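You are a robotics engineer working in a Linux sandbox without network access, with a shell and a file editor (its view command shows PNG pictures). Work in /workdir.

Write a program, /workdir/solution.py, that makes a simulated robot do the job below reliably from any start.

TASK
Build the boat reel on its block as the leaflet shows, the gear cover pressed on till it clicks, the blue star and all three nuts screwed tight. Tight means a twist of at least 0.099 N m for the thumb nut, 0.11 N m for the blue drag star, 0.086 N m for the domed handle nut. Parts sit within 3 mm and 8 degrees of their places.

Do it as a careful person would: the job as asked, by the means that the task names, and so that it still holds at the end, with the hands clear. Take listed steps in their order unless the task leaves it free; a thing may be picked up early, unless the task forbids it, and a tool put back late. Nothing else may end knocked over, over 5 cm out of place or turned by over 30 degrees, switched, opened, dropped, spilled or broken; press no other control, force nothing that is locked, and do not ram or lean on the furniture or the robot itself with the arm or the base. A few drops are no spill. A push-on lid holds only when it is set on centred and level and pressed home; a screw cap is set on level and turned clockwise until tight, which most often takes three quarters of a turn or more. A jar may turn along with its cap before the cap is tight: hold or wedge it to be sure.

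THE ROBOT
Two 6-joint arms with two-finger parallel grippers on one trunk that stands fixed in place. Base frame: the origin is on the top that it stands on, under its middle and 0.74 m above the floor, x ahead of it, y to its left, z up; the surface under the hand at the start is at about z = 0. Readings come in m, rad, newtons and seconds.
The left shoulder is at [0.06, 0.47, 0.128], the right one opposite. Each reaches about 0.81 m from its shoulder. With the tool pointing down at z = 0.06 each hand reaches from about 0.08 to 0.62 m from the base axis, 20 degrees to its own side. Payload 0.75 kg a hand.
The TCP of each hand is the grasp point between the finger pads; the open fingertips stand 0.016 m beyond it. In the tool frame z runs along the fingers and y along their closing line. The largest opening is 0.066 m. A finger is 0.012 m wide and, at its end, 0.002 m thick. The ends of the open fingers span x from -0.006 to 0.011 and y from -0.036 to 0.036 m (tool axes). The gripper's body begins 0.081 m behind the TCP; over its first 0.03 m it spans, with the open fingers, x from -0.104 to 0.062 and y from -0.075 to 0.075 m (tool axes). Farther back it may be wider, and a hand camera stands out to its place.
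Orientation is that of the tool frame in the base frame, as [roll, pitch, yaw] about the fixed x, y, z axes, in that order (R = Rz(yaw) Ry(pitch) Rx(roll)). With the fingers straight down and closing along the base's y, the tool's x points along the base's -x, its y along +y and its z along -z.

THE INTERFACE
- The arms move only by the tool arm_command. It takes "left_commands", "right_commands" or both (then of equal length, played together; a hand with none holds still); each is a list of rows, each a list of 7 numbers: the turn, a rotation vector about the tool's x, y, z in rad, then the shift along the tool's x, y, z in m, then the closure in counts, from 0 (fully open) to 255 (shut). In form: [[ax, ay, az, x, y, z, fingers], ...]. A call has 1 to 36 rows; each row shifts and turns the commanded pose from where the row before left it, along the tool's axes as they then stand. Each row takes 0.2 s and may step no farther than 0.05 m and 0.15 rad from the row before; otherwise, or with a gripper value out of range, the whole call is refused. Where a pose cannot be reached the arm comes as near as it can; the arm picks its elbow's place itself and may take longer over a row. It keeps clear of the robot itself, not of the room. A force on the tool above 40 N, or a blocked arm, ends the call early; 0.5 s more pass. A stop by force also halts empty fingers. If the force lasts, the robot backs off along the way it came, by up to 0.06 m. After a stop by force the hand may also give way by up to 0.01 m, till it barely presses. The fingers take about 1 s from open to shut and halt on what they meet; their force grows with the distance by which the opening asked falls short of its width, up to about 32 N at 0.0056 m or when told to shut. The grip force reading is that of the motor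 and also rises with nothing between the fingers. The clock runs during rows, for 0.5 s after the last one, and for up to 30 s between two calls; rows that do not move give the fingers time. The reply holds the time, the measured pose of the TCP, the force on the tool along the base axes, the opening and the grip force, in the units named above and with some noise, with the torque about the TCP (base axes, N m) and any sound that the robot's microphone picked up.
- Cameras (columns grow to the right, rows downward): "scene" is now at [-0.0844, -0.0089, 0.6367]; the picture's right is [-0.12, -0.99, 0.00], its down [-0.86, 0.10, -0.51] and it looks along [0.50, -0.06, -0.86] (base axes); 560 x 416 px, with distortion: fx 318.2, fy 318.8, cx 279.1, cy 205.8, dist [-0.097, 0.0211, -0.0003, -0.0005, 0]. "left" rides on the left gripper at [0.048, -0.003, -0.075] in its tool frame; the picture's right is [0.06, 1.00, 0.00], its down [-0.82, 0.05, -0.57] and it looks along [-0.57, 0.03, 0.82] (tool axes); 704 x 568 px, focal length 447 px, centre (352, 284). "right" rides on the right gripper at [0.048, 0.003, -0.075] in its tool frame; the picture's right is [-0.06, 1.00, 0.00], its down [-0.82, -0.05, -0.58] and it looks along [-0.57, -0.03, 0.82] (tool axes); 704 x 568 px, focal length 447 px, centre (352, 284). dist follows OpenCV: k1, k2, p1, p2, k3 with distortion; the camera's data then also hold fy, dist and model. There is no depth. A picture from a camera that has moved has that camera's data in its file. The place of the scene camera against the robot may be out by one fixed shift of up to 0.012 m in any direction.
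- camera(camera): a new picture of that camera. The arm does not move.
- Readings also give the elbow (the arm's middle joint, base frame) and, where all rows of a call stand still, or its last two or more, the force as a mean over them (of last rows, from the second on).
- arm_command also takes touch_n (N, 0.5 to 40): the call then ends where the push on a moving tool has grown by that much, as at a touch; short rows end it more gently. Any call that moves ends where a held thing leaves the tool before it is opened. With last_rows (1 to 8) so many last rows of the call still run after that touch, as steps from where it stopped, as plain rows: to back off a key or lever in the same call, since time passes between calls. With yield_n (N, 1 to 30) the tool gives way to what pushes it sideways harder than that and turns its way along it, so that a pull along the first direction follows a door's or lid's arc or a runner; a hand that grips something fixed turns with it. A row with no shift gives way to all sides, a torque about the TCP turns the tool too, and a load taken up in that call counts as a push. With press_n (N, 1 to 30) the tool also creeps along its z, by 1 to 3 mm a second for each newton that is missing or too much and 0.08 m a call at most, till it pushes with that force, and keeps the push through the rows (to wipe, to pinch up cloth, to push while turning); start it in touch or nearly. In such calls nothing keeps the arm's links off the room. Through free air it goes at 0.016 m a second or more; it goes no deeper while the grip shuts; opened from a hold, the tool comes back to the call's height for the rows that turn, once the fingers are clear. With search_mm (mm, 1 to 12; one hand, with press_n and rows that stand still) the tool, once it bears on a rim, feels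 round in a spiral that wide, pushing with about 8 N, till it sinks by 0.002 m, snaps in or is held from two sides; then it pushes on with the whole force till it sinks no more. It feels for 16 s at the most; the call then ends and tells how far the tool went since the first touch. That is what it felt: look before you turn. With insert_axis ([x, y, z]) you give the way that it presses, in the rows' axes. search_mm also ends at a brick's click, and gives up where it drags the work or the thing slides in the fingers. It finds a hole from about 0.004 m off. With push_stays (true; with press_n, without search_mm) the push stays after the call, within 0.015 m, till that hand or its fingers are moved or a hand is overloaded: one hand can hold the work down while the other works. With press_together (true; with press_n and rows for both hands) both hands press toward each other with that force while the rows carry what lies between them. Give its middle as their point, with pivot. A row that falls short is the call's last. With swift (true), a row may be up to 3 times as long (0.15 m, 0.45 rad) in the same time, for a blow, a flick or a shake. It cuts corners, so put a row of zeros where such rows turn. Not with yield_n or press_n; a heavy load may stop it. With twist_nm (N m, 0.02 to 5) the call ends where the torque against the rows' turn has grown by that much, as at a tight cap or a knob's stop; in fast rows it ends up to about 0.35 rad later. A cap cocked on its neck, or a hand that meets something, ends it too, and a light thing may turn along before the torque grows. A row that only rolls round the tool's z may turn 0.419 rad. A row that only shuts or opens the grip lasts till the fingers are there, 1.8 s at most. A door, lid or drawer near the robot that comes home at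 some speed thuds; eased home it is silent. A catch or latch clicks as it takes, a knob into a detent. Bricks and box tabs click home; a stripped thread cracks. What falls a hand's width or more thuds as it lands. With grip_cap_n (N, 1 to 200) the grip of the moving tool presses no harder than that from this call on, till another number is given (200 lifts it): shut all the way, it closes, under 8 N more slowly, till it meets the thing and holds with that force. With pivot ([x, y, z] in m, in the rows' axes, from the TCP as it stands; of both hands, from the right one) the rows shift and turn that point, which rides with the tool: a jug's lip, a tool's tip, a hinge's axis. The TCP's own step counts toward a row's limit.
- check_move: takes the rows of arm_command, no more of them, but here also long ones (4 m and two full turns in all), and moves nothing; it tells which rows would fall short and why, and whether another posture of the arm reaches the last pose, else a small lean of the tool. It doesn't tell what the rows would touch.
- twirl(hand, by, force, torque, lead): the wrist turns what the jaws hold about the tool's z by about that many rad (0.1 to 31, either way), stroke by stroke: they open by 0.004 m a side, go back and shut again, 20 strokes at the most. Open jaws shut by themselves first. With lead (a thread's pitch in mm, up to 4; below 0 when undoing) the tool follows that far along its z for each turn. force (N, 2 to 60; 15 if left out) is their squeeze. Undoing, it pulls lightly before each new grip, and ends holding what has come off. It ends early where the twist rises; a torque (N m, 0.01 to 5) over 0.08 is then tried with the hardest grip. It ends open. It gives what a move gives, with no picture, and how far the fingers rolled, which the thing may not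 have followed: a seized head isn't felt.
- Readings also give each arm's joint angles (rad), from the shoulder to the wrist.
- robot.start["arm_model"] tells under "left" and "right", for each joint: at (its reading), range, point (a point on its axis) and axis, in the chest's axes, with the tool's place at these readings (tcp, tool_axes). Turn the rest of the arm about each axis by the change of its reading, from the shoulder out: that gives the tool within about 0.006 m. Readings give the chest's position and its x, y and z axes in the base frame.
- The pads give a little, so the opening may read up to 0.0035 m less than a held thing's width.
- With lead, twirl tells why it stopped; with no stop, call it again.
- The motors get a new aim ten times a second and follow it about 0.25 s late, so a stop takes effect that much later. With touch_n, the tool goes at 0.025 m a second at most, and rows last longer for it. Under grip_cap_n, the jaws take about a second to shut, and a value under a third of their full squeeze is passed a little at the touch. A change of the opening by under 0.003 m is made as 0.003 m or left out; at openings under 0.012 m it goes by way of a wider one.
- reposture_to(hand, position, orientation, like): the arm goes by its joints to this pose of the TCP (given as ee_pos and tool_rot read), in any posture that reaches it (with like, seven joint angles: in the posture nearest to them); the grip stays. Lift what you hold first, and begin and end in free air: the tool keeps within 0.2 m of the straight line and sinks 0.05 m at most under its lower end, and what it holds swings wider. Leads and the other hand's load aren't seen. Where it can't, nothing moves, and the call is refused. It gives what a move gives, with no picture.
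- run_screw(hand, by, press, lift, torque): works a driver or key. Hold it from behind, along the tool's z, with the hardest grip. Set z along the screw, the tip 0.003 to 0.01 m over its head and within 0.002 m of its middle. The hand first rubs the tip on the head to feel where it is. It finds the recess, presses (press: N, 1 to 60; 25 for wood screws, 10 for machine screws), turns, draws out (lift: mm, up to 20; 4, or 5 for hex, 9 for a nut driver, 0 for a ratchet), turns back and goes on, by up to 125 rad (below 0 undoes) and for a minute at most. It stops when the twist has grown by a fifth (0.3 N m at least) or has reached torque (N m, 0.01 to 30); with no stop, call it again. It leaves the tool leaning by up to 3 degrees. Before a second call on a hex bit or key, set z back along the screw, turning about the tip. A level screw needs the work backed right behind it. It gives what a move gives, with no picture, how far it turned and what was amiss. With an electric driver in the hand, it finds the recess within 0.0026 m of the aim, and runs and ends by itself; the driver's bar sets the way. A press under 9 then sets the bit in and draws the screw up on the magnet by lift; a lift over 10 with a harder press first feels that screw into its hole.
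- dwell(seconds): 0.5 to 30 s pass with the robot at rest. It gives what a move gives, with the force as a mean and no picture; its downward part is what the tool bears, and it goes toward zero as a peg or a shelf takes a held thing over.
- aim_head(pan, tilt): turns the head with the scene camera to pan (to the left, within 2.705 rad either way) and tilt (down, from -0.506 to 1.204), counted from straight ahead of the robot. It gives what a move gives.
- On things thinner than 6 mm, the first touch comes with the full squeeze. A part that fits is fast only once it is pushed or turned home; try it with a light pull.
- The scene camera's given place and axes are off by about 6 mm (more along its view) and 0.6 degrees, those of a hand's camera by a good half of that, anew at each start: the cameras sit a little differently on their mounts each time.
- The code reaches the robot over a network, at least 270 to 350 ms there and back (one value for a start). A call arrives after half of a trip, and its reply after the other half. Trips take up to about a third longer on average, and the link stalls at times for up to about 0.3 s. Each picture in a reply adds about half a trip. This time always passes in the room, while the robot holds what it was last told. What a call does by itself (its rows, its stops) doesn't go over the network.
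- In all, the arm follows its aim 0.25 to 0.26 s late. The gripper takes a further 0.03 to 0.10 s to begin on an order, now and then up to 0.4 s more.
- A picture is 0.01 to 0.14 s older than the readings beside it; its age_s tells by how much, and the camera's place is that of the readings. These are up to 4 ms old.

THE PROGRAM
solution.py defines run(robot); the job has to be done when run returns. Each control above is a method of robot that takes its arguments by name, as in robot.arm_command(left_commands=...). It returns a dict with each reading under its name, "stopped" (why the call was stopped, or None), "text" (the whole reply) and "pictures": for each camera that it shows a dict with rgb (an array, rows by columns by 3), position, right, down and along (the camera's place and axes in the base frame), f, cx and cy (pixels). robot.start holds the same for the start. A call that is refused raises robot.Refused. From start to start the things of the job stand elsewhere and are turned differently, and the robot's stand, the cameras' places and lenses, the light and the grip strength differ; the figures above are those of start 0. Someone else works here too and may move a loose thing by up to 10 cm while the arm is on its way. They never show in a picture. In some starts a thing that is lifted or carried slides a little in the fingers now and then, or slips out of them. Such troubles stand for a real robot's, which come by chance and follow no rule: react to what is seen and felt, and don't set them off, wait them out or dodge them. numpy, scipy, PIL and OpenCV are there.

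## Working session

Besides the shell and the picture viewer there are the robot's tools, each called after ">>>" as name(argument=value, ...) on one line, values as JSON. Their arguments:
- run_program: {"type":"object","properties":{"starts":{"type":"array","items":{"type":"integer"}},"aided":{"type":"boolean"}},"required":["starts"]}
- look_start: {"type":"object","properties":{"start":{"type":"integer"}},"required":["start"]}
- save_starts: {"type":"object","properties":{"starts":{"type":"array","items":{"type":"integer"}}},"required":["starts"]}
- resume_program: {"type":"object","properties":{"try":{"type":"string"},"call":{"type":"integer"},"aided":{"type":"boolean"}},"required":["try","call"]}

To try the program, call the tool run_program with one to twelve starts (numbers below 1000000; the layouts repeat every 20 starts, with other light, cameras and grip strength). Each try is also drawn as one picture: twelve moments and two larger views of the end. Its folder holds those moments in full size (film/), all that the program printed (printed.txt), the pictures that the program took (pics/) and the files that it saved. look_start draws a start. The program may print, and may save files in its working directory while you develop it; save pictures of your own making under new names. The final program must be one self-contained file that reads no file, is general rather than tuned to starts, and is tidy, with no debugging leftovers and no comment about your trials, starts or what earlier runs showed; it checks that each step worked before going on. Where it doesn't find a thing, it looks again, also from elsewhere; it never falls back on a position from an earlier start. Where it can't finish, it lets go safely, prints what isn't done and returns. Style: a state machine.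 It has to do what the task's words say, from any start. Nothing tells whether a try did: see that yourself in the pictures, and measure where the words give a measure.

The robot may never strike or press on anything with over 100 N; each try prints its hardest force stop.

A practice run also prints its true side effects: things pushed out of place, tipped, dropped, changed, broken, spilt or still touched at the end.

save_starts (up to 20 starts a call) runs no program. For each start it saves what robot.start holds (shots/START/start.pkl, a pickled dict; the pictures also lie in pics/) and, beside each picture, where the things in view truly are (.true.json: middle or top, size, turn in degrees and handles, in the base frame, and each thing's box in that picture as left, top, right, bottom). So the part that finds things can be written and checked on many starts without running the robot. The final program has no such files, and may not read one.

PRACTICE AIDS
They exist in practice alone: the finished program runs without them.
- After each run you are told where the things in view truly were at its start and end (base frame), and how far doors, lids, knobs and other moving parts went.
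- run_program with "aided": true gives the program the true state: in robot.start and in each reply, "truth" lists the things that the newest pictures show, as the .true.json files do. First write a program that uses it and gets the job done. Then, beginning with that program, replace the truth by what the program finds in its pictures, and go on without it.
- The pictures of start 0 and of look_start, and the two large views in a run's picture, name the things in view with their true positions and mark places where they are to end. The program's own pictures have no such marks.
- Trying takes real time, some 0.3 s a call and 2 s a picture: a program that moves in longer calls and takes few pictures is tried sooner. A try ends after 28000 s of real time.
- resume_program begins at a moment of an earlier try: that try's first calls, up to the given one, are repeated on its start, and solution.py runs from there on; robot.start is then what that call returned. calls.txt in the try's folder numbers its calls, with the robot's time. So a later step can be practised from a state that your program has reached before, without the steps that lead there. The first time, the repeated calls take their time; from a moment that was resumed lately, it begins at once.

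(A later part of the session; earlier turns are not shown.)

```bash
cd /workdir; cat src/20_shapes.py src/30_vision.py
```

```text
# ---------------------------------------------------------------- shapes of the things

ANY, BLUE, RED, BRASS, DARK, LIGHT = range(6)


def arc(cx, cy, radius, start=0.0, end=360.0, count=12):
    angles = np.radians(np.linspace(start, end, count))
    return np.c_[cx + radius * np.cos(angles), cy + radius * np.sin(angles)]


def box(x0, x1, y0, y1):
    return np.array([[x0, y0], [x1, y0], [x1, y1], [x0, y1]], float)


class Shape:
    """Upright solids that hide things, and the edges to look for. Built in mm, kept in m.

    Each edge point has a tangent, a direction out of its face and a cue: the colour that is
    expected to fade in that direction.
    """

    def __init__(self):
        self.cylinders, self.prisms, self.flanks = [], [], []
        self.points, self.tangents, self.outward = (np.zeros((0, 3)) for _ in range(3))
        self.cues, self.weights = np.zeros(0, int), np.zeros(0)
        self.skin, self.walls = np.zeros((0, 3)), np.zeros(0, bool)

    def _cover(self, corners, z0, z1):
        """Add points all over the surface of an upright solid."""
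        low = np.floor(corners.min(axis=0)) - 1
        inside = np.zeros(np.ceil(corners.max(axis=0) - low).astype(int)[::-1] + 2, np.uint8)
        cv2.fillConvexPoly(inside, np.round(corners - low).astype(np.int32), 1)
        face, wall = (np.argwhere(mask)[:, ::-1] + low for mask in (inside, inside - cv2.erode(inside, None)))
        layers = [(face, z0), (face, z1)] + [(wall, z) for z in np.arange(z0 + 1.5, z1, 1.5)]
        self.skin = np.vstack([self.skin] + [np.c_[flat, np.full(len(flat), z)] * MM for flat, z in layers])
        self.walls = np.r_[self.walls, np.zeros(2 * len(face), bool), np.ones(len(wall) * (len(layers) - 2), bool)]

    def _add(self, points, tangents, outward, cue, weight):
        self.points = np.vstack([self.points, points * MM])
        self.tangents = np.vstack([self.tangents, tangents])
        self.outward = np.vstack([self.outward, outward])
        self.cues = np.r_[self.cues, np.full(len(points), cue)]
        self.weights = np.r_[self.weights, np.full(len(points), weight)]
        return self

    def ring(self, cx, cy, radius, z, cue=ANY, count=24, hole=False, weight=1.0):
        angles = (np.arange(count) + 0.5) * 2 * math.pi / count
        out = np.c_[np.cos(angles), np.sin(angles), np.zeros(count)]
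        return self._add(out * radius + [cx, cy, z], np.cross(UP, out), -out if hole else out, cue, weight)

    def outline(self, corners, z, cue=ANY, count=48, weight=1.0):
        """The edge of a counter-clockwise polygon at height z."""
        sides = np.roll(corners, -1, 0) - corners
        lengths = np.linalg.norm(sides, axis=1)
        ends = np.cumsum(lengths)
        along = (np.arange(count) + 0.5) * ends[-1] / count
        k = np.searchsorted(ends, along)
        tangents = np.c_[unit(sides[k]), np.zeros(count)]
        flat = corners[k] + tangents[:, :2] * (along - ends[k] + lengths[k])[:, None]
        return self._add(np.c_[flat, np.full(count, z)], tangents, np.cross(tangents, UP), cue, weight)

    def segment(self, start, end, outward, cue=ANY, count=8, weight=1.0):
        start, end = np.array(start, float), np.array(end, float)
        points = start + (np.arange(count) + 0.5)[:, None] / count * (end - start)
        return self._add(points, np.tile(unit(end - start), (count, 1)), np.tile(outward, (count, 1)), cue, weight)

    def cylinder(self, cx, cy, radius, z0, z1, cue=ANY, flank=0, weight=1.0):
        """A solid cylinder, with so many edge points on each side of its silhouette."""
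        self.cylinders.append(np.array([cx, cy, radius, z0, z1]) * MM)
        self._cover(arc(cx, cy, radius - 0.3, count=33), z0, z1)
        for z in z0 + (np.arange(flank) + 0.5) * (z1 - z0) / max(flank, 1):
            self.flanks.append([cx * MM, cy * MM, z * MM, radius * MM, cue, weight])
        return self

    def prism(self, corners, z0, z1):
        """A solid on a convex, counter-clockwise polygon."""
        self._cover(corners, z0, z1)
        return self.screen(corners, z0, z1)

    def screen(self, corners, z0, z1):
        """Like a prism, but only to hide things."""
        sides = np.roll(corners, -1, 0) - corners
        keep = np.linalg.norm(sides, axis=1) > 1e-6
        normals = np.cross(np.c_[unit(sides[keep]), np.zeros(keep.sum())], UP)
        offsets = np.sum(normals[:, :2] * corners[keep], axis=1)
        self.prisms.append((np.vstack([normals, UP, -UP]), np.r_[offsets, z1, -z0] * MM))
        return self

    def edges(self, eye):
        """Points, tangents, outward directions, cues and weights as seen from eye (own axes)."""
        parts = [(self.points, self.tangents, self.outward, self.cues, self.weights)]
        if self.flanks:
            f = np.array(self.flanks)
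            toward = (eye - f[:, :3]) * [1, 1, 0]
            cos = np.clip(f[:, 3] / (np.linalg.norm(toward, axis=1) + 1e-9), 0, 1)[:, None]
            toward = unit(toward)
            for side in (1, -1):
                out = toward * cos + side * np.cross(UP, toward) * np.sqrt(1 - cos ** 2)
                parts.append((f[:, :3] + out * f[:, 3:4], np.tile(UP, (len(f), 1)), out,
                              f[:, 4].astype(int), f[:, 5] * (cos[:, 0] < 0.7)))
        return [np.concatenate(column) for column in zip(*parts)]

    def hides(self, eye, points, grow=0.0):
        """Which of the points lie behind the solids, seen from eye (all in own axes)."""
        hidden = np.zeros(len(points), bool)
        rays = points - eye
        reach = 1 - (0.6 * MM + 3 * max(grow, 0)) / np.linalg.norm(rays, axis=1)
        grow -= 0.12 * MM
        rays = np.where(np.abs(rays) < 1e-9, 1e-9, rays)
        flat = rays[:, 0] ** 2 + rays[:, 1] ** 2
        for cx, cy, radius, z0, z1 in self.cylinders:
            ox, oy = eye[0] - cx, eye[1] - cy
            half = (ox * rays[:, 0] + oy * rays[:, 1]) / flat
            root = half ** 2 - (ox * ox + oy * oy - (radius + grow) ** 2) / flat
            width = np.sqrt(np.maximum(root, 0))
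            a, b = (z0 - grow - eye[2]) / rays[:, 2], (z1 + grow - eye[2]) / rays[:, 2]
            enter = np.maximum(np.maximum(-half - width, np.minimum(a, b)), 0)
            leave = np.minimum(np.minimum(-half + width, np.maximum(a, b)), reach)
            hidden |= (root > 0) & (enter < leave)
        for normals, offsets in self.prisms:
            speed = rays @ normals.T
            speed = np.where(np.abs(speed) < 1e-12, 1e-12, speed)
            at = (offsets + grow - normals @ eye) / speed
            enter = np.where(speed < 0, at, 0).max(axis=1)
            hidden |= np.maximum(enter, 0) < np.minimum(np.where(speed > 0, at, 1).min(axis=1), reach)
        return hidden
# ---------------------------------------------------------------- pictures and edge fitting

FINE_PIXELS = 0.8


def colour_cues(rgb):
    """How much of each cue's colour there is in the given pixels (last axis: r, g, b)."""
    r, g, b = rgb[..., 0], rgb[..., 1], rgb[..., 2]
    total = r + g + b + 24
    level = 0.25 * np.log(total)
    return np.stack([np.zeros_like(r), 1.5 * (b - r) / total, (r - g) / total,
                     1.5 * (np.minimum(r, g) - b) / total, -level, level], axis=-1)


class View:
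    """One picture, free of distortion, with the pose of its camera (x right, y down, z ahead)."""

    def __init__(self, picture):
        rgb = np.asarray(picture["rgb"], np.float32)
        self.f, self.centre = float(picture["f"]), np.array([picture["cx"], picture["cy"]], float) - 0.5
        if picture.get("dist") is not None:
            lens = np.array([[self.f, 0, self.centre[0]], [0, picture["fy"], self.centre[1]], [0, 0, 1]])
            plain = np.array([[self.f, 0, self.centre[0]], [0, self.f, self.centre[1]], [0, 0, 1]])
            rgb = cv2.undistort(rgb, lens, np.asarray(picture["dist"], float), None, plain)
        self.rgb = np.round(cv2.GaussianBlur(rgb, (0, 0), 0.6)).astype(np.uint8)
        self.height, self.width = rgb.shape[:2]
        axes = np.c_[picture["right"], picture["down"], picture["along"]]
        self.pose = Pose(picture["position"], Rotation.from_matrix(axes).as_matrix())
        self.free = np.ones(rgb.shape[:2], bool)

    def project(self, points, pose=None):
        """Pixels and depths of points."""
        pose = pose or self.pose
        local = (points - pose.p) @ pose.R
        depth = local[..., 2]
        return local[..., :2] / np.maximum(depth, 1e-3)[..., None] * self.f + self.centre, depth

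    def rays(self, pixels):
        flat = (np.asarray(pixels, float) - self.centre) / self.f
        return np.concatenate([flat, np.ones(flat.shape[:-1] + (1,))], axis=-1) @ self.pose.R.T

    def on_level(self, pixels, z):
        """The points at height z that the pixels show."""
        rays = self.rays(pixels)
        return self.pose.p + rays * ((z - self.pose.p[2]) / np.minimum(rays[..., 2], -1e-3))[..., None]

    def shows(self, pixels, depth, margin=3):
        """Which pixels lie in the picture and are not covered by the robot."""
        u, v = pixels[..., 0], pixels[..., 1]
        inside = (depth > 0.02) & (u >= margin) & (v >= margin) & (u < self.width - margin) & (v < self.height - margin)
        return inside & self.free[np.clip(v, 0, self.height - 1).astype(int), np.clip(u, 0, self.width - 1).astype(int)]

    def sample(self, pixels):
        """Colours at a 2-d array of pixels."""
        u, v = pixels[..., 0].astype(np.float32), pixels[..., 1].astype(np.float32)
        return cv2.remap(self.rgb, u, v, cv2.INTER_LINEAR, borderMode=cv2.BORDER_REPLICATE).astype(np.float32)

    def slopes(self, pixels, ways):
        """The squared relative slope of the picture round each of the pixels, along the way given for it."""
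        around = pixels[:, None] + np.array([[0, 0], [1, 0], [-1, 0], [0, 1], [0, -1]])
        ahead, behind = self.sample(around + ways[:, None]), self.sample(around - ways[:, None])
        return np.sum(((ahead - behind) / ((ahead + behind).mean(axis=2, keepdims=True) + 50)) ** 2, axis=2).mean(axis=1)


class Body:
    """A shape at a pose."""

    def __init__(self, shape, pose):
        self.shape, self.pose = shape, pose

    def hides(self, eye, points, grow=0.0):
        back = self.pose.inv()
        return self.shape.hides(back(eye), back(points), grow)


class Edges:
    """The visible edge points of a body in a view, and the picture's edges found near each of them."""

    def __init__(self, view, body, others=(), reach=6.0, grow=0.0):
        points, tangents, outward, cues, weights = body.shape.edges(body.pose.inv()(view.pose.p))
        world = body.pose(points)
        pixels, depth = view.project(world)
        self.index = np.flatnonzero(view.shows(pixels, depth) & (weights > 0))
        for other in {id(b): b for b in (body, *others)}.values():
            if len(self.index):
                self.index = self.index[~other.hides(view.pose.p, world[self.index], 0 if other is body else grow)]
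        k = self.index
        self.view, self.body, self.points, self.weights, self.cues = view, body, points[k], weights[k], cues[k]
        self.pixels = pixels[k]
        along = unit(view.project(body.pose(points[k] + 0.1 * MM * tangents[k]))[0] - self.pixels)
        self.normals = along[:, ::-1] * [1, -1]
        out = view.project(body.pose(points[k] + 0.1 * MM * outward[k]))[0] - self.pixels
        self.normals *= np.where(np.sum(self.normals * out, axis=1) < 0, -1, 1)[:, None]
        self.offsets, self.strengths = np.zeros((len(k), 4)), np.zeros((len(k), 4))
        if len(k) and reach:
            self._search(along, reach)

    def _search(self, along, reach):
        steps = np.arange(-round(reach) - 3, round(reach) + 3.01, 0.5)
        line = self.pixels[:, None] + steps[:, None] * self.normals[:, None]
        profile = sum(self.view.sample(line + side * along[:, None]) for side in (-1.2, 0, 1.2)) / 3
        slope = np.linalg.norm(profile[:, 2:] - profile[:, :-2], axis=2)[:, 4:-4]
        before, after = profile[:, 2:-8], profile[:, 8:-2]
        contrast = slope / ((before + after).mean(axis=2) / 2 + 25)
        fade = np.take_along_axis(colour_cues(before) - colour_cues(after), self.cues[:, None, None], axis=2)[..., 0]
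        strength = contrast ** 2 / (contrast ** 2 + 0.09 ** 2)
        strength *= np.where(self.cues[:, None] == ANY, 1, np.clip(fade / 0.05, 0, 1))
        left, middle, right = slope[:, :-2], slope[:, 1:-1], slope[:, 2:]
        fine = 0.25 * (left - right) / np.minimum(left - 2 * middle + right, -1e-6)
        strength = strength[:, 1:-1] * ((middle >= left) & (middle > right))
        strength *= np.sqrt(middle / (cv2.dilate(slope, np.ones((1, 13), np.uint8))[:, 1:-1] + 1e-6))
        best = np.argsort(-strength, axis=1)[:, :4]
        self.offsets = np.take_along_axis(steps[6:-6] + np.clip(fine, -0.5, 0.5), best, axis=1)
        self.strengths = np.take_along_axis(strength, best, axis=1)

    def match(self, camera, pose, spread, points=None):
        """Misfit in pixels, its weight, the points and the misfit's gradient in space."""
        world = pose(self.points if points is None else points)
        pixels, depth = self.view.project(world, camera)
        misfit = np.sum((pixels - self.pixels) * self.normals, axis=1)[:, None] - self.offsets
        belief = self.strengths * np.exp(-0.5 * (misfit / spread) ** 2)
        total = belief.sum(axis=1)
        flat = (pixels - self.view.centre) / self.view.f
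        gradient = np.c_[self.normals, -np.sum(self.normals * flat, axis=1)] * (self.view.f / depth)[:, None]
        return ((belief * misfit).sum(axis=1) / (total + 1e-9), self.weights * total / (total + 0.25),
                world, gradient @ camera.R.T)

    def normal_equations(self, camera, pose, spread):
        """Hessian and gradient of the misfit for a twist of the body, allowing for a model that is a little off."""
        misfit, weight, world, gradient = self.match(camera, pose, spread)
        rows = np.c_[gradient, np.cross(world, gradient), np.ones(len(world))]
        weight = weight / max(1.0, 0.5 * spread ** 2)
        hessian, pull = rows.T @ (rows * weight[:, None]), rows.T @ (weight * misfit)
        slack = np.zeros((7, 7))
        slack[:6, :6] = twists_about(world.mean(axis=0), np.eye(3)) * ([0.08 * MM] * 3 + [0.03 * DEG] * 3)
        slack[6, 6] = 0.3
        damp = np.linalg.inv(np.eye(7) + hessian @ slack @ slack.T)
        return (damp @ hessian)[:6, :6], (damp @ pull)[:6]

    def lengths(self):
        """How much of the picture each point stands for: less where they crowd."""
        apart = np.sum((self.pixels[:, None] - self.pixels) ** 2, axis=2)
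        return self.weights / np.exp(-apart / 12).sum(axis=1)

    def support(self, camera, pose):
        """The share of the visible edges that lie on an edge of the picture, and how much of them is visible."""
        if not len(self.points):
            return 0.0, 0.0
        lengths = self.lengths()
        return self.match(camera, pose, 1.0)[1] / self.weights @ lengths / lengths.sum() / 0.8, lengths.sum()


def boldness(view, points, outward, cues, weights, width):
    """For each of many placements (first axis): how well the colours change across the edges as expected."""
    (inner, depth), (outer, _) = view.project(points - width * outward), view.project(points + width * outward)
    seen = view.shows(inner, depth) & view.shows(outer, depth)
    inner, outer = view.sample(inner), view.sample(outer)
    change = np.linalg.norm(inner - outer, axis=-1) / ((inner + outer).mean(axis=-1) / 2 + 25)
    fade = (colour_cues(inner) - colour_cues(outer))[..., np.arange(len(cues)), cues]
    score = np.where(cues == ANY, np.minimum(change / 0.5, 1), np.clip(fade / 0.12, -0.3, 1))
    return np.where(seen, score, 0.3) @ weights / weights.sum()
```

```bash
cd /workdir; cat src/35_parts.py src/40_belief.py src/52_kinds.py
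```

```text
# ---------------------------------------------------------------- the board and the reel's parts

BOARD_TOP, BOARD_HALF = 14 * MM, np.array([150, 275]) * MM
LEAFLET_SLOPE = 1.95
SPINDLE = np.array([-60.0, 0.0, 0.0]) * MM

# The pegs and rails on the board that hold parts ready: middle, half sizes and top, in mm.
STANDS = ((0, 180, 24, 38, 21), (85, 85, 6, 6, 25), (85, 0, 6, 6, 25), (-100, -194, 6, 6, 28),
          (80, -119, 13, 4, 21), (80, -181, 13, 4, 21))


def rounded(x, y0, y1, r0, r1):
    """A box from -x to x and y0 to y1, with corners of radius r0 at y0 and r1 at y1."""
    return np.vstack([arc(x - r1, y1 - r1, r1, 0, 90, 7), arc(r1 - x, y1 - r1, r1, 90, 180, 7),
                      arc(r0 - x, y0 + r0, r0, 180, 270, 9), arc(x - r0, y0 + r0, r0, 270, 360, 9)])


def board_shape():
    return Shape().screen(box(-150, 150, -275, 275), 0, 13.5).outline(box(-147, 147, -272, 272), 14, BLUE, 200)


def leaflet_shape():
    shape, slope = Shape().segment([0, -210, 1], [0, 210, 1], [-1, 0, 0], LIGHT, 60), np.array([1, 0, LEAFLET_SLOPE])
    for side in (1, -1):
        foot = np.array([0, side * 210, 1])
        shape.segment(foot, foot + 45 * slope, [0, side, 0], LIGHT, 20)
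    return shape


def frame_shape():
    shape, block, base = Shape(), box(-51.8, 51.8, -77.1, 62.6), rounded(28.8, -34, 33.4, 16.1, 13.7)
    shape.prism(block, 14, 28.8).outline(block, 28.8, DARK, 120)
    shape.prism(base, 28.8, 41).outline(base, 41, RED, 64)
    shape.prism(box(-22, 22, 28.3, 31.8), 58, 72).prism(box(-31, 31, 37, 39), 56, 70)
    for side in (1, -1):
        clamp = box(*sorted([side * 28, side * 44]), -21, 21)
        shape.prism(clamp, 28.8, 38.7).outline(clamp, 38.7, LIGHT, 40)
        shape.ring(side * 37.2, 11, 3.3, 42.5, count=12).ring(side * 37.2, -11, 3.3, 42.5, count=12)
        for x, y, radius in ((21.9, 23.7, 4.56), (18.9, -26.2, 3.7)):
            shape.cylinder(side * x, y, radius, 41, 84.5, flank=8).ring(side * x, y, radius, 84.5, count=16)
        shape.cylinder(side * 21.9, 23.7, 2.9, 84.5, 102.3, flank=5).ring(side * 21.9, 23.7, 2.5, 102.3, count=12)
    return shape.cylinder(0, 0, 2, 41, 106.6, flank=10).ring(0, 0, 2, 106.6, count=12).ring(0, 0, 4.56, 43.6, count=16)


def plate_shape():
    edge = rounded(28.7, -53.9, 33.1, 25.8, 13.9)
    shape = Shape().prism(edge, 0, 8).outline(edge, 8, RED, 80).ring(0, 0, 2.9, 8, RED, 12, hole=True)
    for side in (1, -1):
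        shape.ring(side * 21.9, 23.7, 3.6, 8, RED, 12, hole=True)
    shape.cylinder(0, -24.5, 3.95, 8, 53.5, flank=10).ring(0, -24.5, 3.95, 53.5, count=12)
    return shape.cylinder(0, -24.5, 2.5, 53.5, 64, flank=3).ring(0, -24.5, 2.5, 63.5, count=12)


def spool_shape():
    shape = Shape().cylinder(0, 0, 24.7, 0, 2.5).cylinder(0, 0, 23.1, 2.5, 37, BRASS, 8).cylinder(0, 0, 24.7, 37, 39.5)
    shape.ring(0, 0, 24.8, 39.4, count=48).ring(0, 0, 2.9, 39.4, count=16, hole=True)
    return shape.ring(0, 0, 23.2, 3.2, BRASS, 40).ring(0, 0, 24.8, 0.8, count=40)


def thumb_nut_shape():
    shape = Shape().cylinder(0, 0, 7.8, 4, 15, flank=5).cylinder(0, 0, 5.7, 0, 4, flank=2)
    shape.ring(0, 0, 7.8, 15, count=32).ring(0, 0, 3, 15, count=20, hole=True)
    return shape.ring(0, 0, 7.8, 4, count=24).ring(0, 0, 3, 0, count=20, hole=True).ring(0, 0, 5.7, 0, count=20)


def pinion_shape():
    shape = Shape().cylinder(0, 0, 6.3, 0, 13, flank=4).ring(0, 0, 6.2, 13, count=24, weight=0.5)
    return shape.ring(0, 0, 2.66, 13.1, count=20, hole=True).ring(0, 0, 2.66, 0, count=20, hole=True).ring(0, 0, 6.2, 0, weight=0.3)


def gear_shape():
    shape = Shape().cylinder(0, 0, 17.6, 0, 9).ring(0, 0, 17.8, 9, BRASS, 48, weight=0.3).ring(0, 0, 17.8, 0, BRASS, 48, weight=0.3)
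    return shape.ring(0, 0, 4.25, 9, count=24, hole=True)


def black_disc_shape():
    return Shape().cylinder(0, 0, 15.1, 0.5, 3.5).ring(0, 0, 15.1, 3.5, DARK, 40).ring(0, 0, 15.1, 0.5, DARK, 40)


def steel_disc_shape():
    return Shape().cylinder(0, 0, 14.8, 0, 4).ring(0, 0, 14.8, 4, count=40).ring(0, 0, 4.25, 4, count=20, hole=True)


def egg(big, small, apart):
    angle = math.degrees(math.asin((big - small) / apart))
    return np.vstack([arc(0, apart, small, angle, 180 - angle, 13), arc(0, 0, big, 180 - angle, 360 + angle, 29)])


def cover_shape():
    edge = egg(23.5, 12.35, 24.7)
    shape = Shape().prism(edge, 0, 21.6).outline(edge, 21.6, count=64).outline(edge, 0.2, count=48)
    return shape.ring(0, 0, 10.4, 22.3, BRASS, 24).ring(0, 0, 7.76, 22.3, BRASS, 20, hole=True)


def sleeve_shape():
    shape = Shape().cylinder(0, 0, 6.8, 0, 16, BRASS, 5)
    for z in (0.1, 15.9):
        shape.ring(0, 0, 6.8, z, count=28).ring(0, 0, 4.25, z, count=20, hole=True)
    return shape


def star_shape():
    shape = Shape().ring(0, 0, 4.24, 8.9, BLUE, 16, hole=True)
    for k in range(5):
        turn = rot_z((72 * k - 90) * DEG)
        lobe = np.array([[11.1, -5.86, 0], [24.5, -4.5, 0], [26, -2.2, 0], [26, 2.2, 0], [24.5, 4.5, 0], [11.1, 5.86, 0]]) @ turn.T
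        shape.prism(np.vstack([[0, 0], lobe[:, :2]]), 0, 8.9)
        for z, cue in ((0.2, BLUE), (8.9, ANY)):
            for first, outward, count in ((0, -turn[:, 1], 5), (2, turn[:, 0], 3), (4, turn[:, 1], 5)):
                shape.segment(lobe[first] + z * UP, lobe[first + 1] + z * UP, outward, cue, count)
    return shape


def crank_shape():
    bar = np.array([[8.86, 0], [6.27, 42], [-6.27, 42], [-8.86, 0], [-6.27, -42], [6.27, -42]])
    shape = Shape().prism(bar, 0, 4).ring(0, 0, 2.75, 4, count=16, hole=True)
    for end in (1, -1):
        shape.cylinder(0, end * 41, 8.1, 14, 24, DARK, 3).cylinder(0, end * 41, 5, 4, 14).ring(0, end * 41, 7, 26.5, DARK, 16)
        for side in (1, -1):
            shape.segment([side * 8.86, 0, 4], [side * 6.8, end * 33.6, 4], [side, 0, 0], count=12)
    return shape


def domed_nut_shape():
    shape = Shape().cylinder(0, 0, 7.8, 0, 9.8, BRASS, 4).cylinder(0, 0, 5, 9.8, 12.8)
    return shape.ring(0, 0, 7.8, 9.8, BRASS, 32).ring(0, 0, 7.8, 0.2, count=24)
# ---------------------------------------------------------------- what is known, and how well

def spread(shift, turn, height=None, spin=None):
    """The six sigmas of a pose, from mm and degrees."""
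    return np.array([shift * MM, shift * MM, (shift if height is None else height) * MM,
                     turn * DEG, turn * DEG, (turn if spin is None else spin) * DEG])


class Unknown:
    """A vector or a pose whose error has a slot in the joint covariance."""

    def __init__(self, belief, value, sigma):
        self.value = value
        size = len(belief.cov)
        self.slot = slice(size, size + len(sigma))
        belief.cov = np.pad(belief.cov, (0, len(sigma)))
        belief.unknowns.append(self)
        belief.forget(self, sigma)

    def nudge(self, step):
        self.value = self.value.nudged(step) if isinstance(self.value, Pose) else self.value + step


class Belief:
    """A Kalman filter over the arms' errors, the cameras' mounts and the places of the parts."""

    def __init__(self):
        self.cov, self.unknowns = np.zeros((0, 0)), []

    def forget(self, unknown, sigma):
        self.cov[unknown.slot, :] = self.cov[:, unknown.slot] = 0
        self.loosen(unknown, sigma)

    def loosen(self, unknown, sigma):
        self.cov[unknown.slot, unknown.slot] += np.diag(np.square(sigma))

    def redefine(self, unknown, rows):
        """From now on the unknown's error is rows @ (all errors so far)."""
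        self.cov[unknown.slot, :] = rows @ self.cov
        self.cov[:, unknown.slot] = self.cov @ rows.T

    def nudge(self, step):
        for unknown in self.unknowns:
            unknown.nudge(step[unknown.slot])

    def observe(self, rows, misfit, sigma):
        """Take in that rows @ errors = misfit, give or take sigma."""
        gain = np.linalg.solve(rows @ self.cov @ rows.T + np.diag(np.square(sigma)), rows @ self.cov).T
        self.nudge(gain @ misfit)
        self.cov -= gain @ rows @ self.cov

    def snapshot(self):
        return self.cov.copy(), [unknown.value for unknown in self.unknowns]

    def restore(self, snapshot):
        self.cov = snapshot[0].copy()
        for unknown, value in zip(self.unknowns, snapshot[1]):
            unknown.value = value

    def absorb(self, view, camera, bodies, others=(), widest=8.0, first=0.0):
        """Fit the bodies' edges to a picture, from a first step on. Gives the share and number of edge points found of each."""
        size = len(self.cov)
        total, cov = np.zeros(size) + first, self.cov
        self.nudge(total)
        motions = [body.twists() - camera.twists() for body in bodies]
        spreads = [self._pixel_spread(view, camera, body, motion) for body, motion in zip(bodies, motions)]
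        spreads = np.minimum(spreads, widest)
        while True:
            view.pose = camera.pose
            found = [Edges(view, body, (*bodies, *others), 2 + 2.5 * spread) for body, spread in zip(bodies, spreads)]
            for _ in range(3):
                info, pull, eye = np.zeros((size, size)), np.zeros(size), camera.pose
                for edges, motion, spread in zip(found, motions, spreads):
                    if len(edges.points) > 3:
                        hessian, gradient = edges.normal_equations(eye, edges.body.pose, spread)
                        info += motion.T @ hessian @ motion
                        pull -= motion.T @ gradient
                cov = np.linalg.solve(np.eye(size) + self.cov @ info, self.cov)
                step = cov @ (pull + info @ total) - total
                self.nudge(step)
                total += step
            if spreads.max() <= FINE_PIXELS:
                break
            spreads = np.maximum(spreads * 0.6, FINE_PIXELS)
        self.cov, view.pose = (cov + cov.T) / 2, camera.pose
        return [edges.support(view.pose, edges.body.pose) for edges in found]

    def _pixel_spread(self, view, camera, body, motion):
        """How far the body may lie from where it is expected in the picture."""
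        point = body.pose(body.shape.points.mean(axis=0))
        shift = np.linalg.inv(twists_about(point, np.eye(3))) @ motion
        cov = shift @ self.cov @ shift.T
        ray = point - camera.pose.p
        lateral = np.trace(cov[:3, :3]) - unit(ray) @ cov[:3, :3] @ unit(ray)
        turn = np.trace(cov[3:, 3:]) * body.shape.points.var(axis=0).sum() / 3
        return max(1.3, math.sqrt(max(lateral + turn, 0)) * view.f / np.linalg.norm(ray))

    def lock_on(self, view, camera, bodies, others=()):
        """Search widely for where the bodies, which stand together, appear in the picture, and fit them there."""
        rng, motion = np.random.default_rng(0), bodies[0].twists() - camera.twists()
        probes = []
        for body in bodies:
            points, _, outward, cues, weights = body.shape.edges(body.pose.inv()(camera.pose.p))
            probes.append((body.pose(points[cues != ANY]), outward[cues != ANY] @ body.pose.R.T,
                           cues[cues != ANY], weights[cues != ANY]))
        points, outward, cues, weights = (np.concatenate(column) for column in zip(*probes))
        view.pose, prior = camera.pose, motion @ self.cov @ motion.T + 1e-12 * np.eye(6)
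        pixel = np.linalg.norm(points.mean(axis=0) - view.pose.p) / view.f
        mean, cov = np.zeros(6), 1.5 * prior
        for width, count in ((15, 1500), (12, 500), (9, 400), (7, 300), (5.5, 300), (4, 300), (3, 300)):
            twists = rng.multivariate_normal(mean, cov, count)
            turns = Rotation.from_rotvec(twists[:, 3:]).as_matrix().transpose(0, 2, 1)
            scores = boldness(view, points @ turns + twists[:, None, :3], outward @ turns, cues, weights, width * pixel)
            scores -= 0.002 * np.sum(twists @ np.linalg.inv(prior) * twists, axis=1)
            best = twists[np.argsort(-scores)[:25]]
            mean, cov = best.mean(axis=0), 1.3 * np.cov(best.T) + 0.1 * cov
        first = self.cov @ motion.T @ np.linalg.solve(prior, mean)
        return self.absorb(view, camera, bodies, others, widest=5, first=first)
# ---------------------------------------------------------------- how each kind of part is held, and where it goes

LEANS = (0, -10, 10, -20, 20, -30, 30, -40, 40, 50)
SMALL_LEANS = (-3, 3, -5, 5, -7, 7)
TIPPING_LEANS = (-43, 47, -50, 90, -90, 130, 137, 140, -130, -133, -140, 180)
ROUND = 24


def rim_points(x0, x1, y0, y1, z, spacing):
    """Points round a level rectangle, in m; all is given in mm."""
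    xs, ys = (np.linspace(a, b, math.ceil((b - a) / spacing) + 1) for a, b in ((x0, x1), (y0, y1)))
    return np.array([(x, y, z) for x in xs for y in ys if x in (xs[0], xs[-1]) or y in (ys[0], ys[-1])]) * MM


def finger_points(width, gap):
    """The room that the fingers need to close from gap to width, in the tool frame."""
    one = np.vstack([rim_points(-2.6 - 0.358 * back, 7.6 + 0.2 * back, width * 500, gap * 500 + 2 + 0.447 * back,
                                16 - back, 5 + back / 5) for back in (0, 3, 7, 12, 18, 25, 33, 43, 55, 70)])
    return np.vstack([one, one * [1, -1, 1]])


HAND_POINTS = np.vstack(
    [rim_points(-28, 28, -75, 75, z, 15) for z in (-70, -95)] + [rim_points(-9, 9, -60, 60, -70, 15)]
    + [rim_points(-104, -28, -22, 22, z, 15) for z in (-85, -112, -140)]
    + [rim_points(36, 62, -20, 20, z, 14) for z in (-66, -100)]
    + [rim_points(-35, 35, -35, 35, z, 24) for z in (-130, -165, -200, -235)])


class Hold(Pose):
    """The tool's pose in a part's axes, with the width between the fingers and a cost for being insecure."""

    def __init__(self, point, R, pad, width, cost):
        super().__init__((np.array(point) - R @ pad) * MM, R)
        self.width, self.cost = width, cost


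class Kind:
    """A kind of part. Lengths are given in mm.

    The fingers close across width at the point grip, along the part's y turned by each of sides, with
    their tips depth beyond it, or least at need. twins is the number of turns about z that leave the
    part the same. stand is the place (x, y, z) on the board that is made to hold it.
    """

    def __init__(self, name, shape, colour, width, grip, depth, least, twins=ROUND, sides=(0,), two_ended=False,
                 torque=0.0, stand=None):
        self.name, self.shape, self.colour, self.width, self.twins = name, shape, colour, width * MM, twins
        self.stand = stand and Pose(np.array(stand) * MM)
        self.grip, self.depth, self.least, self.sides = np.array(grip) * MM, depth, least, sides
        self.two_ended, self.torque = two_ended, torque
        self.height, self.radius = shape.skin[:, 2].max(), np.linalg.norm(shape.skin[:, :2], axis=1).max()
        self.middle = (shape.skin.min(axis=0) + shape.skin.max(axis=0)) / 2
        self.size = np.linalg.norm(shape.skin - self.middle, axis=1).max()
        self.rolls = twins == ROUND and self.height > 1.3 * self.radius
        self.fingers = finger_points(self.width, min(max(self.width, self.height * self.rolls) + 6 * MM, OPEN))
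        leans = LEANS + SMALL_LEANS * bool(torque) + TIPPING_LEANS * bool(self.rolls)
        self.holds = [self._hold(side, lean, short) for side in sides for lean in leans for short in (0, 2)]

    def _hold(self, side, lean, short, aside=0.0, higher=0.0, spin=0.0):
        R = rot_z((side + spin) * DEG) @ DOWN @ rot_y(lean * DEG)
        middle = 0.5 if self.torque and abs(lean) < 15 else 2.5
        cost = 0.4 * short + 0.15 * aside ** 2 + 0.1 * higher ** 2 + abs(wrap(side, 90)) / 20
        return Hold(self.grip / MM + higher * UP, R, [middle + aside, 0, 16 - self.depth + short], self.width, cost)

    def odd_holds(self, count=500):
        """Less usual holds, for a part in a tight spot: off the middle, shallow, or by its ends."""
        rng, holds = np.random.default_rng(0), []
        for k in range(count):
            lean = rng.uniform(-180, 180) if self.rolls and k % 2 else rng.uniform(-45, 52)
            lying = 50 < abs(lean) < 130
            holds.append(self._hold(rng.choice(self.sides), lean, rng.uniform(0, self.depth - self.least), rng.uniform(-3, 3),
                                    rng.uniform(-3, 3) * lying, rng.uniform(-7.5, 7.5) * (self.twins == ROUND)))
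            if self.rolls and k % 5 == 0:
                side, aside = rng.choice([1, -1]), rng.uniform(-3, 3)
                R = rot_z(rng.uniform(-0.8, 0.8)) @ np.array([[0, 0, 1], [side, 0, 0], [0, side, 0]])
                holds.append(Hold(self.height * 500 * UP, R, [2.5 + aside, 0, rng.uniform(11, 14)], self.height, 1 + 0.15 * aside ** 2))
        return holds

    def ways(self):
        """The ways in which the part rests on a level top: for each, its orientations all round."""
        ways = [[np.eye(3)] if self.twins == ROUND else [rot_z(yaw * DEG) for yaw in range(0, 360 // self.twins, 15)]]
        if self.rolls:
            ways.append([rot_z(yaw * DEG) @ rot_y(math.pi / 2) for yaw in range(0, 180 if self.two_ended else 360, 15)])
        return ways + [[rot_y(math.pi)]] * (self.name == "thumb nut")

    def likenesses(self, pose):
        """The poses in which the part is the same as in this one. A round one gets its y level."""
        if self.twins == ROUND and pose.tilt > 2 * DEG:
            pose = pose * Pose(R=rot_z(math.atan2(pose.R[2, 1], pose.R[2, 0])))
        ends = [Pose()] + [Pose([0, 0, self.height], rot_y(math.pi))] * self.two_ended
        return [pose * end * Pose(R=rot_z(2 * math.pi * k / self.twins)) for end in ends for k in range(self.twins)]


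def make_kinds():
    return {kind.name: kind for kind in (
        Kind("spool", spool_shape(), ANY, 49.4, (0, 0, 32), 10, 5, two_ended=True),
        Kind("side plate", plate_shape(), RED, 57.4, (0, -9, 4), 6, 2, twins=1, sides=(90, -90), stand=(0, 189.6, 21)),
        Kind("thumb nut", thumb_nut_shape(), LIGHT, 15.8, (0, 0, 9.5), 5, 0, torque=0.099),
        Kind("main gear", gear_shape(), BRASS, 35.8, (0, 0, 6), 3.5, 0.5, two_ended=True, stand=(90, 170, 14)),
        Kind("pinion", pinion_shape(), LIGHT, 12.8, (0, 0, 8), 4.5, 0, two_ended=True),
        Kind("black disc", black_disc_shape(), DARK, 30, (0, 0, 2), 3.5, 0.5, two_ended=True, stand=(85, 85, 21)),
        Kind("steel disc", steel_disc_shape(), LIGHT, 30, (0, 0, 2), 3.5, 0.5, two_ended=True, stand=(85, 0, 21)),
        Kind("gear cover", cover_shape(), DARK, 47, (0, 1, 16), 8, -1, twins=1, sides=(90, -90, 75, 105, -75, -105)),
        Kind("sleeve", sleeve_shape(), BRASS, 13.8, (0, 0, 10.5), 4.5, 0, two_ended=True),
        Kind("drag star", star_shape(), BLUE, 42.2, (0, -4.9, 4.5), 5.5, 2, twins=5, sides=(0, 180), torque=0.11,
             stand=(-100, -194, 21)),
        Kind("crank", crank_shape(), ANY, 17.6, (0, 0, 2), 3.5, 0.5, twins=2, sides=(90,), stand=(80, -149.5, 21)),
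        Kind("domed nut", domed_nut_shape(), BRASS, 15.8, (0, 0, 6), 3.5, 0.5, torque=0.086))}


class Seat:
    """Where a part goes: on a pin of the host, at (x, y, z) in the host's axes. Lengths are given in mm.

    rims are the heights of the ends and shoulders that it has to pass, and leave is how far over the
    seat it is let go or its thread starts.
    """

    def __init__(self, kind, host, x, y, z, rims, leave):
        self.kind, self.host, self.point = kind, host, np.array([x, y, z]) * MM
        self.rims, self.leave = [(rim - z) * MM for rim in rims], leave * MM
        self.top = self.rims[0]


# In the leaflet's order.
SEATS = (
    Seat("spool", "frame", 0, 0, 43.6, [106.4], 2),
    Seat("side plate", "frame", 0, 0, 84.5, [106.4, 102.3], 1.5),
    Seat("thumb nut", "frame", 21.9, 23.7, 92.5, [102.3], 6),
    Seat("thumb nut", "frame", -21.9, 23.7, 92.5, [102.3], 6),
    Seat("main gear", "side plate", 0, -24.5, 8, [64, 53.5], 2),
    Seat("pinion", "frame", 0, 0, 92.5, [106.4], 3),
    Seat("black disc", "side plate", 0, -24.5, 17, [64, 53.5], 5),
    Seat("steel disc", "side plate", 0, -24.5, 21, [64, 53.5], 3),
    Seat("gear cover", "side plate", 0, -24.5, 8, [64], 2),
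    Seat("sleeve", "side plate", 0, -24.5, 25, [64, 53.5], 4),
    Seat("drag star", "side plate", 0, -24.5, 41, [64, 53.5], 8),
    Seat("crank", "side plate", 0, -24.5, 53.5, [64], 2),
    Seat("domed nut", "side plate", 0, -24.5, 57.5, [64], 3))
```

```bash
cd /workdir; cat src/50_arm.py
```

```text
# ---------------------------------------------------------------- the arms

SHOULDER = np.array([0.06, -0.47, 0.128])
UPPER_ARM, FOREARM, HAND = np.array([0.05955, 0.0, 0.3]), 0.3, 0.1997
JOINTS_LOW = np.array([-1.2, -1.7, 0.45, -1.7, 0.25, -3.0])
JOINTS_HIGH = np.array([1.322, 1.19, 2.9, 1.7, 2.16, 3.0])
DOWN = np.diag([-1.0, 1.0, -1.0])
OPEN = 0.066
TIP = 0.016


def level(yaw):
    """The tool pointing down, turned about the vertical."""
    return rot_z(yaw) @ DOWN


def forward(mirror, q):
    """The tool's pose in the base frame, and the joints' twists. mirror is 1 on the right, -1 on the left."""
    p, R, twists = SHOULDER * [1, mirror, 1], np.eye(3), []
    links = (None, UPPER_ARM, FOREARM * UP, None, None, HAND * UP)
    for angle, link, rolls in zip(q, links, (True, False, False, True, False, True)):
        axis = mirror * R[:, 2] if rolls else R[:, 1]
        twists.append(np.r_[np.cross(p, axis), axis])
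        R = R @ (rot_z(mirror * angle) if rolls else rot_y(angle))
        p = p if link is None else p + R @ link
    return Pose(p, R), np.array(twists).T


def inverse(mirror, p, R):
    """The joint angles for any number of tool poses. Beyond the reach, the elbow comes out straight."""
    wrist = p - R[..., 2] * HAND - SHOULDER * [1, mirror, 1]
    upper, kink = np.linalg.norm(UPPER_ARM), math.atan2(UPPER_ARM[0], UPPER_ARM[2])
    waist = np.arctan2(wrist[..., 1], wrist[..., 0])
    bend = np.arccos(np.clip((np.sum(wrist ** 2, axis=-1) - upper ** 2 - FOREARM ** 2) / (2 * upper * FOREARM), -1, 1))
    pitch = (np.arctan2(np.hypot(wrist[..., 0], wrist[..., 1]), wrist[..., 2])
             - np.arctan2(FOREARM * np.sin(bend), upper + FOREARM * np.cos(bend)))
    c, s, cp, sp = np.cos(waist), np.sin(waist), np.cos(pitch + bend), np.sin(pitch + bend)
    rest = np.stack([np.stack([c * cp, s * cp, -sp], -1), np.stack([-s, c, 0 * c], -1),
                     np.stack([c * sp, s * sp, cp], -1)], -2) @ R
    return np.stack([mirror * waist, pitch - kink, bend + kink, mirror * np.arctan2(rest[..., 1, 2], rest[..., 0, 2]),
                     np.arccos(np.clip(rest[..., 2, 2], -1, 1)),
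                     mirror * np.arctan2(rest[..., 2, 1], -rest[..., 2, 0])], -1)


def finger_shape(gap):
    """The edges of both fingers that the hand's camera sees, in the tool frame."""
    shape = Shape()
    for side in (1, -1):
        near, far = np.array([7.5, side * gap * 500, 16]), np.array([-2.55, side * gap * 500, 16])
        outer = near + [0, side * 1.56, 0]
        back, inward = np.array([0.199, side * 0.447, -1]), np.array([-0.358, side * 0.1, -1])
        shape.segment(near - [1, 0, 0], far + [1, 0, 0], [0, -side, 0], DARK, 8)
        shape.segment(near + [0, side * 0.4, 0], outer - [0, side * 0.4, 0], [1, 0, 0.3], DARK, 2)
        shape.segment(outer + back, outer + 28 * back, [1, side, 0], DARK, 16)
        shape.segment(far + inward, far + 45 * inward, [-1, -side, 0], DARK, 20)
    return shape


class Placed(Body):
    """A camera or a thing whose pose is estimated, on the table or riding on an arm's tool."""

    def __init__(self, belief, shape, pose, sigma, carrier=None):
        self.belief, self.shape, self.carrier = belief, shape, carrier
        self.place = Unknown(belief, pose, sigma)

    @property
    def pose(self):
        return self.carrier.pose * self.place.value if self.carrier else self.place.value

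    def twists(self):
        """How it moves with each of the estimated errors."""
        rows = self.carrier.twists() if self.carrier else np.zeros((6, len(self.belief.cov)))
        rows[:, self.place.slot] = twists_about(self.pose.p, self.carrier.pose.R if self.carrier else np.eye(3))
        return rows

    def hand_to(self, carrier):
        """Let it ride on another carrier (None: the table), where it is now."""
        pose, motion = self.pose, self.twists()
        self.carrier, self.place.value = carrier, carrier.pose.inv() * pose if carrier else pose
        frame = twists_about(pose.p, carrier.pose.R if carrier else np.eye(3))
        self.belief.redefine(self.place, np.linalg.solve(frame, motion - carrier.twists() if carrier else motion))


class Arm:
    """One arm: where its tool truly is on the board, and how to move it in spite of friction."""

    WOBBLE = np.array([0.4 * MM] * 3 + [0.1 * DEG] * 3)

    def __init__(self, robot, side, belief):
        self.robot, self.side, self.belief = robot, side, belief
        self.mirror = 1 if side == "right" else -1
        self.base = Unknown(belief, Pose(), [10 * MM, 10 * MM, 1.5 * MM, 0.2 * DEG, 0.2 * DEG, 1 * DEG])
        self.offsets = Unknown(belief, np.zeros(6), np.array([2, 1.5, 2, 6, 3, 5]) * DEG)
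        self.backlash = Unknown(belief, np.zeros(6), np.array([0.1, 0.05, 0.05, 0.15, 0.1, 0.15]) * DEG)
        self.sag = Unknown(belief, np.zeros(2), [1 * DEG] * 2)
        self.wobble = Unknown(belief, np.zeros(6), self.WOBBLE)
        self.play, self.bias, self.friction = np.zeros(6), np.zeros(6), np.full(6, 0.003)
        self.aim, self.aim_known, self.diverted, self.reply = self._read_pose(robot.start), False, False, robot.start
        self.q, self.gap, self.closure = inverse(self.mirror, self.aim.p, self.aim.R), OPEN, 0
        self.given_mount = self.aim.inv() * View(robot.start["pictures"][side]).pose
        self.camera = Placed(belief, None, self.given_mount, [3.5 * MM, 2 * MM, 4.5 * MM] + [0.4 * DEG] * 3, self)
        self.fingers = Placed(belief, finger_shape(OPEN), Pose(), [0.1 * MM] * 3 + [0.05 * DEG] * 3, self)
        self._update()
        tool_shift = np.linalg.inv(twists_about(self.pose.p, np.eye(3)))[:3] @ self.twists()
        tool_shift[:, self.base.slot] = 0
        belief.observe(tool_shift, np.zeros(3), [8 * MM] * 3)

    def _read_pose(self, reply):
        return Pose(reply[self.side + "_ee_pos"], Rotation.from_euler("xyz", reply[self.side + "_tool_rot"]).as_matrix())

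    @staticmethod
    def _levers(q):
        """How hard gravity bends the shoulder and the elbow, from the middle of the work area on."""
        fore = np.sin(q[..., 1] + q[..., 2])
        return np.stack([0.55 * (np.sin(q[..., 1] + 0.2) - 0.5) + 0.45 * (fore - 1), fore - 1], -1)

    def _errors(self, q):
        errors = self.offsets.value + self.backlash.value * self.play + 0 * q
        errors[..., 1:3] += self.sag.value * self._levers(q)
        return errors

    def _update(self):
        """Work out the true pose anew if the readings or the estimates have changed."""
        key = np.r_[self.q + self._errors(self.q), self.base.value.p, self.wobble.value].tobytes()
        if key != getattr(self, "_key", None):
            tool, self._joint_twists = forward(self.mirror, self.q + self._errors(self.q))
            self._key, self._pose = key, (self.base.value * tool).nudged(self.wobble.value)

    @property
    def pose(self):
        self._update()
        return self._pose

    def pose_at(self, q):
        """Where the tool truly would be at these joint readings."""
        return (self.base.value * forward(self.mirror, q + self._errors(q))[0]).nudged(self.wobble.value)

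    def twists(self):
        self._update()
        base, rows = self.base.value, np.zeros((6, len(self.belief.cov)))
        joints = twists_about(base.p, base.R) @ self._joint_twists
        rows[:, self.base.slot] = twists_about(base.p, np.eye(3))
        rows[:, self.offsets.slot] = joints
        rows[:, self.backlash.slot] = joints * self.play
        rows[:, self.sag.slot] = joints[:, 1:3] * self._levers(self.q)
        rows[:, self.wobble.slot] = twists_about(self._pose.p, np.eye(3))
        return rows

    def joints_for(self, p, R):
        """The joint readings at which the tool truly has these poses."""
        back, wobble = self.base.value.inv(), self.wobble.value
        q = inverse(self.mirror, back(p - wobble[:3]), back.R @ rot(-wobble[3:]) @ R)
        q = q - self._errors(q - self.offsets.value)
        q[..., 5] = wrap(q[..., 5])
        return q

    def room(self, p, R):
        """How far the joints stay from their limits at these poses (rad; below 0: out of reach)."""
        q = self.joints_for(p, R)
        straight = q[..., 2] + self.offsets.value[2] - 0.3
        radius = np.linalg.norm(UPPER_ARM) * np.sin(q[..., 1] + 0.196) + FOREARM * np.sin(q[..., 1] + q[..., 2])
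        limits = np.minimum(q - JOINTS_LOW, JOINTS_HIGH - q).min(axis=-1)
        return np.minimum(np.minimum(limits, straight), 3 * (radius - 0.18))

    def _moved_to(self, q, via=()):
        """Take in new joint readings, reached by way of the given ones."""
        way = np.diff([self.q, *via, q], axis=0)
        for step in way:
            self.play = np.clip(self.play + step / 0.002, -1, 1)
        keep = math.exp(-np.sum(np.abs(way) * [1, 1, 1, 0.5, 0.5, 0.15]) / 0.6)
        rows = np.zeros((6, len(self.belief.cov)))
        rows[:, self.wobble.slot] = keep * np.eye(6)
        self.belief.redefine(self.wobble, rows)
        self.belief.loosen(self.wobble, self.WOBBLE * math.sqrt(1 - keep ** 2))
        self.q, self.wobble.value = q, keep * self.wobble.value

    def take_in(self, reply, via=(), steered=False):
        """Note the readings. After a stop, or where the robot steered by itself, the aim is not the one sent."""
        read = self._read_pose(reply)
        self._moved_to(inverse(self.mirror, read.p, read.R), via)
        self.gap, self.reply = reply[self.side + "_finger_gap"], reply
        self.diverted = steered or bool(reply["stopped"]) or "out of reach" in reply["text"]
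        if self.diverted:
            self.aim, self.aim_known = read, False

    def picture(self):
        return self.mask_fingers(View(self.robot.camera(camera=self.side)["pictures"][self.side]))

    def mask_fingers(self, view):
        covered, y = np.zeros((view.height, view.width), np.uint8), self.gap * 500
        finger = np.array([[7.5, y, 16], [7.5, y + 1.6, 16], [16.5, y + 21.7, -29], [16.5, y + 120, -29],
                           [-25, y + 120, -50], [-26.1, y + 6.6, -50], [-2.5, y, 16]]) * MM
        for side in (1, -1):
            corners = view.project(finger * [1, side, 1], self.camera.place.value)[0]
            cv2.fillPoly(covered, [np.round(corners).astype(np.int32)], 1)
        view.free, view.pose = cv2.dilate(covered, np.ones((9, 9), np.uint8)) == 0, self.camera.pose
        return view

    def _rows(self, aims):
        """Rows that lead through the aims. The robot keeps four decimals, and so does the aim that is noted."""
        rows = []
        for aim in aims:
            whole = aim.minus(self.aim)
            for left in range(math.ceil(max(np.linalg.norm(whole[3:]) / 0.149, np.linalg.norm(whole[:3]) / 0.048, 1e-6)), 0, -1):
                step = self.aim.inv() * aim
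                turn, shift = np.round(rotvec(step.R) / left, 4), np.round(step.p / left, 4)
                rows.append([*turn.tolist(), *shift.tolist(), self.closure])
                self.aim = self.aim * Pose(shift, rot(turn))
        return rows

    @property
    def still(self):
        return [0, 0, 0, 0, 0, 0, self.closure]

    def send(self, rows, via=(), **options):
        for first in range(0, len(rows), 36):
            reply = self.robot.arm_command(**{self.side + "_commands": rows[first:first + 36]}, **options)
            if reply["stopped"]:
                break
        self.take_in(reply, via, "press_n" in options)
        return reply

    def drive(self, path, free=True, rest=1, **options):
        """Lead the joints through the path. Each aim runs ahead by the joint's friction.

        In free air, what is left over at the end goes into the estimates of friction and sag.
        """
        at, lead, aims = self.q.copy(), np.zeros(6), []
        for q in path:
            moves = np.abs(q - at) > [0.0006, 0.0005, 0.0006, 0.0008, 0.0008, 0.003]
            lead, at = np.where(moves, np.sign(q - at), lead), np.where(moves, q, at)
            aims.append(forward(self.mirror, at + self.bias + lead * self.friction)[0])
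        reply = self.send(self._rows(aims) + [self.still] * rest, path[:-1], **options)
        if free and self.aim_known and not self.diverted:
            left = np.clip(at - self.q, -0.02, 0.02)
            self.bias = np.clip(self.bias + (0.6 if len(path) > 8 else 0.35) * left, -0.035, 0.035)
            self.friction = np.clip(self.friction + 0.15 * left * lead, 0.0005, 0.025)
        return reply

    def renew_aim(self):
        """In free air: give the aim outright, so that it is known again."""
        aim = forward(self.mirror, np.clip(self.q + self.bias, JOINTS_LOW, JOINTS_HIGH))[0]
        position, angles = np.round(aim.p + 4 * MM * UP, 4), np.round(Rotation.from_matrix(aim.R).as_euler("xyz"), 3)
        reply = self.robot.reposture_to(hand=self.side, position=position.tolist(), orientation=angles.tolist(),
                                        like=self.reply[self.side + "_joint angles"])
        self.aim, self.aim_known = Pose(position, Rotation.from_euler("xyz", angles).as_matrix()), True
        self.take_in(reply)

    def learn_friction(self):
        """Rock all joints slowly to and fro, and see how far each trails its aim."""
        middle, trails = inverse(self.mirror, self.aim.p, self.aim.R) - [0.03, 0.02, 0, 0, 0, 0], []
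        for side in (1, -1, 1, -1):
            swing = side * np.array([0.015, 0.025, 0.02, 0.03, 0.02, 0.025])
            self.send(self._rows([forward(self.mirror, middle + share * swing)[0] for share in np.linspace(0, 1, 8)]))
            trails.append(middle + swing - self.q)
        self.bias = np.mean(trails, axis=0)
        self.friction = np.maximum(np.mean(trails[::2], axis=0) - self.bias, 0.001)

    def line(self, start, goal, pace, ease):
        """Joint readings along a straight line, from the readings start to the tool pose goal."""
        first = self.pose_at(start)
        end = self.joints_for(goal.p, goal.R)
        swing = rotvec(turn_between(first.R[:, 2], goal.R[:, 2]))
        count = math.ceil(max(np.linalg.norm(goal.p - first.p) / pace, np.linalg.norm(swing) / (3 * pace),
                              abs(end[5] - start[5]) / 0.14, 1e-6))
        shares = np.arange(1, count + 1) / count
        if ease:
            shares = np.r_[shares[:-1], 1 - np.array([0.5, 0.22, 0.08, 0.02, 0]) / count]
        path = self.joints_for(first.p + shares[:, None] * (goal.p - first.p),
                               np.array([rot(swing * share) @ first.R for share in shares]))
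        path[:, 5] = start[5] + shares * (end[5] - start[5])
        return list(path)

    def go(self, *goals, pace=0.03, **options):
        """Move the tool in straight lines through the poses."""
        path = [self.q]
        for goal in goals:
            path += self.line(path[-1], goal, pace, goal is goals[-1])
        return self.drive(path[1:], **options)

    def edge(self, shift, turn=0.0, point=(0, 0, 0), **options):
        """Shift a point of the tool a little and roll the tool, by the shoulder and the wrist alone."""
        joints = twists_about(self.base.value.p, self.base.value.R) @ self._joint_twists
        speeds = np.linalg.inv(twists_about(self.pose(point), np.eye(3))) @ joints
        used, step = [1, 3, 4, 5], np.zeros(6)
        step[used] = np.linalg.solve(np.vstack([speeds[:3], speeds[5]])[:, used], np.r_[shift, turn])
        step[5] *= abs(step[5]) > 0.008
        count = max(3, math.ceil(np.linalg.norm(shift) / (2 * MM)))
        return self.drive([self.q + step * (k + 1) / count for k in range(count)], **options)

    def settle(self, goal, point=(0, 0, 0), within=0.4 * MM, tries=6):
        """Correct what friction has left over, till a point of the tool is where it would be at goal."""
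        for _ in range(tries):
            shift, turn = goal(point) - self.pose(point), goal.minus(self.pose)[3:]
            if np.linalg.norm(shift) > 5 * MM or np.linalg.norm(turn[:2]) > 1.8 * DEG:
                self.go(goal)
            elif np.linalg.norm(shift[:2]) > within or abs(shift[2]) > 2 * within or abs(turn[2]) > 0.8 * DEG:
                self.edge(shift, turn[2], point)
            else:
                return True
        return False

    def grip(self, gap, rest=2, **options):
        """Open or close the fingers to a gap."""
        self.closure = int(round(255 * np.clip(1 - gap / OPEN, 0, 1)))
        return self.send([self.still] * (1 + rest), **options)
```

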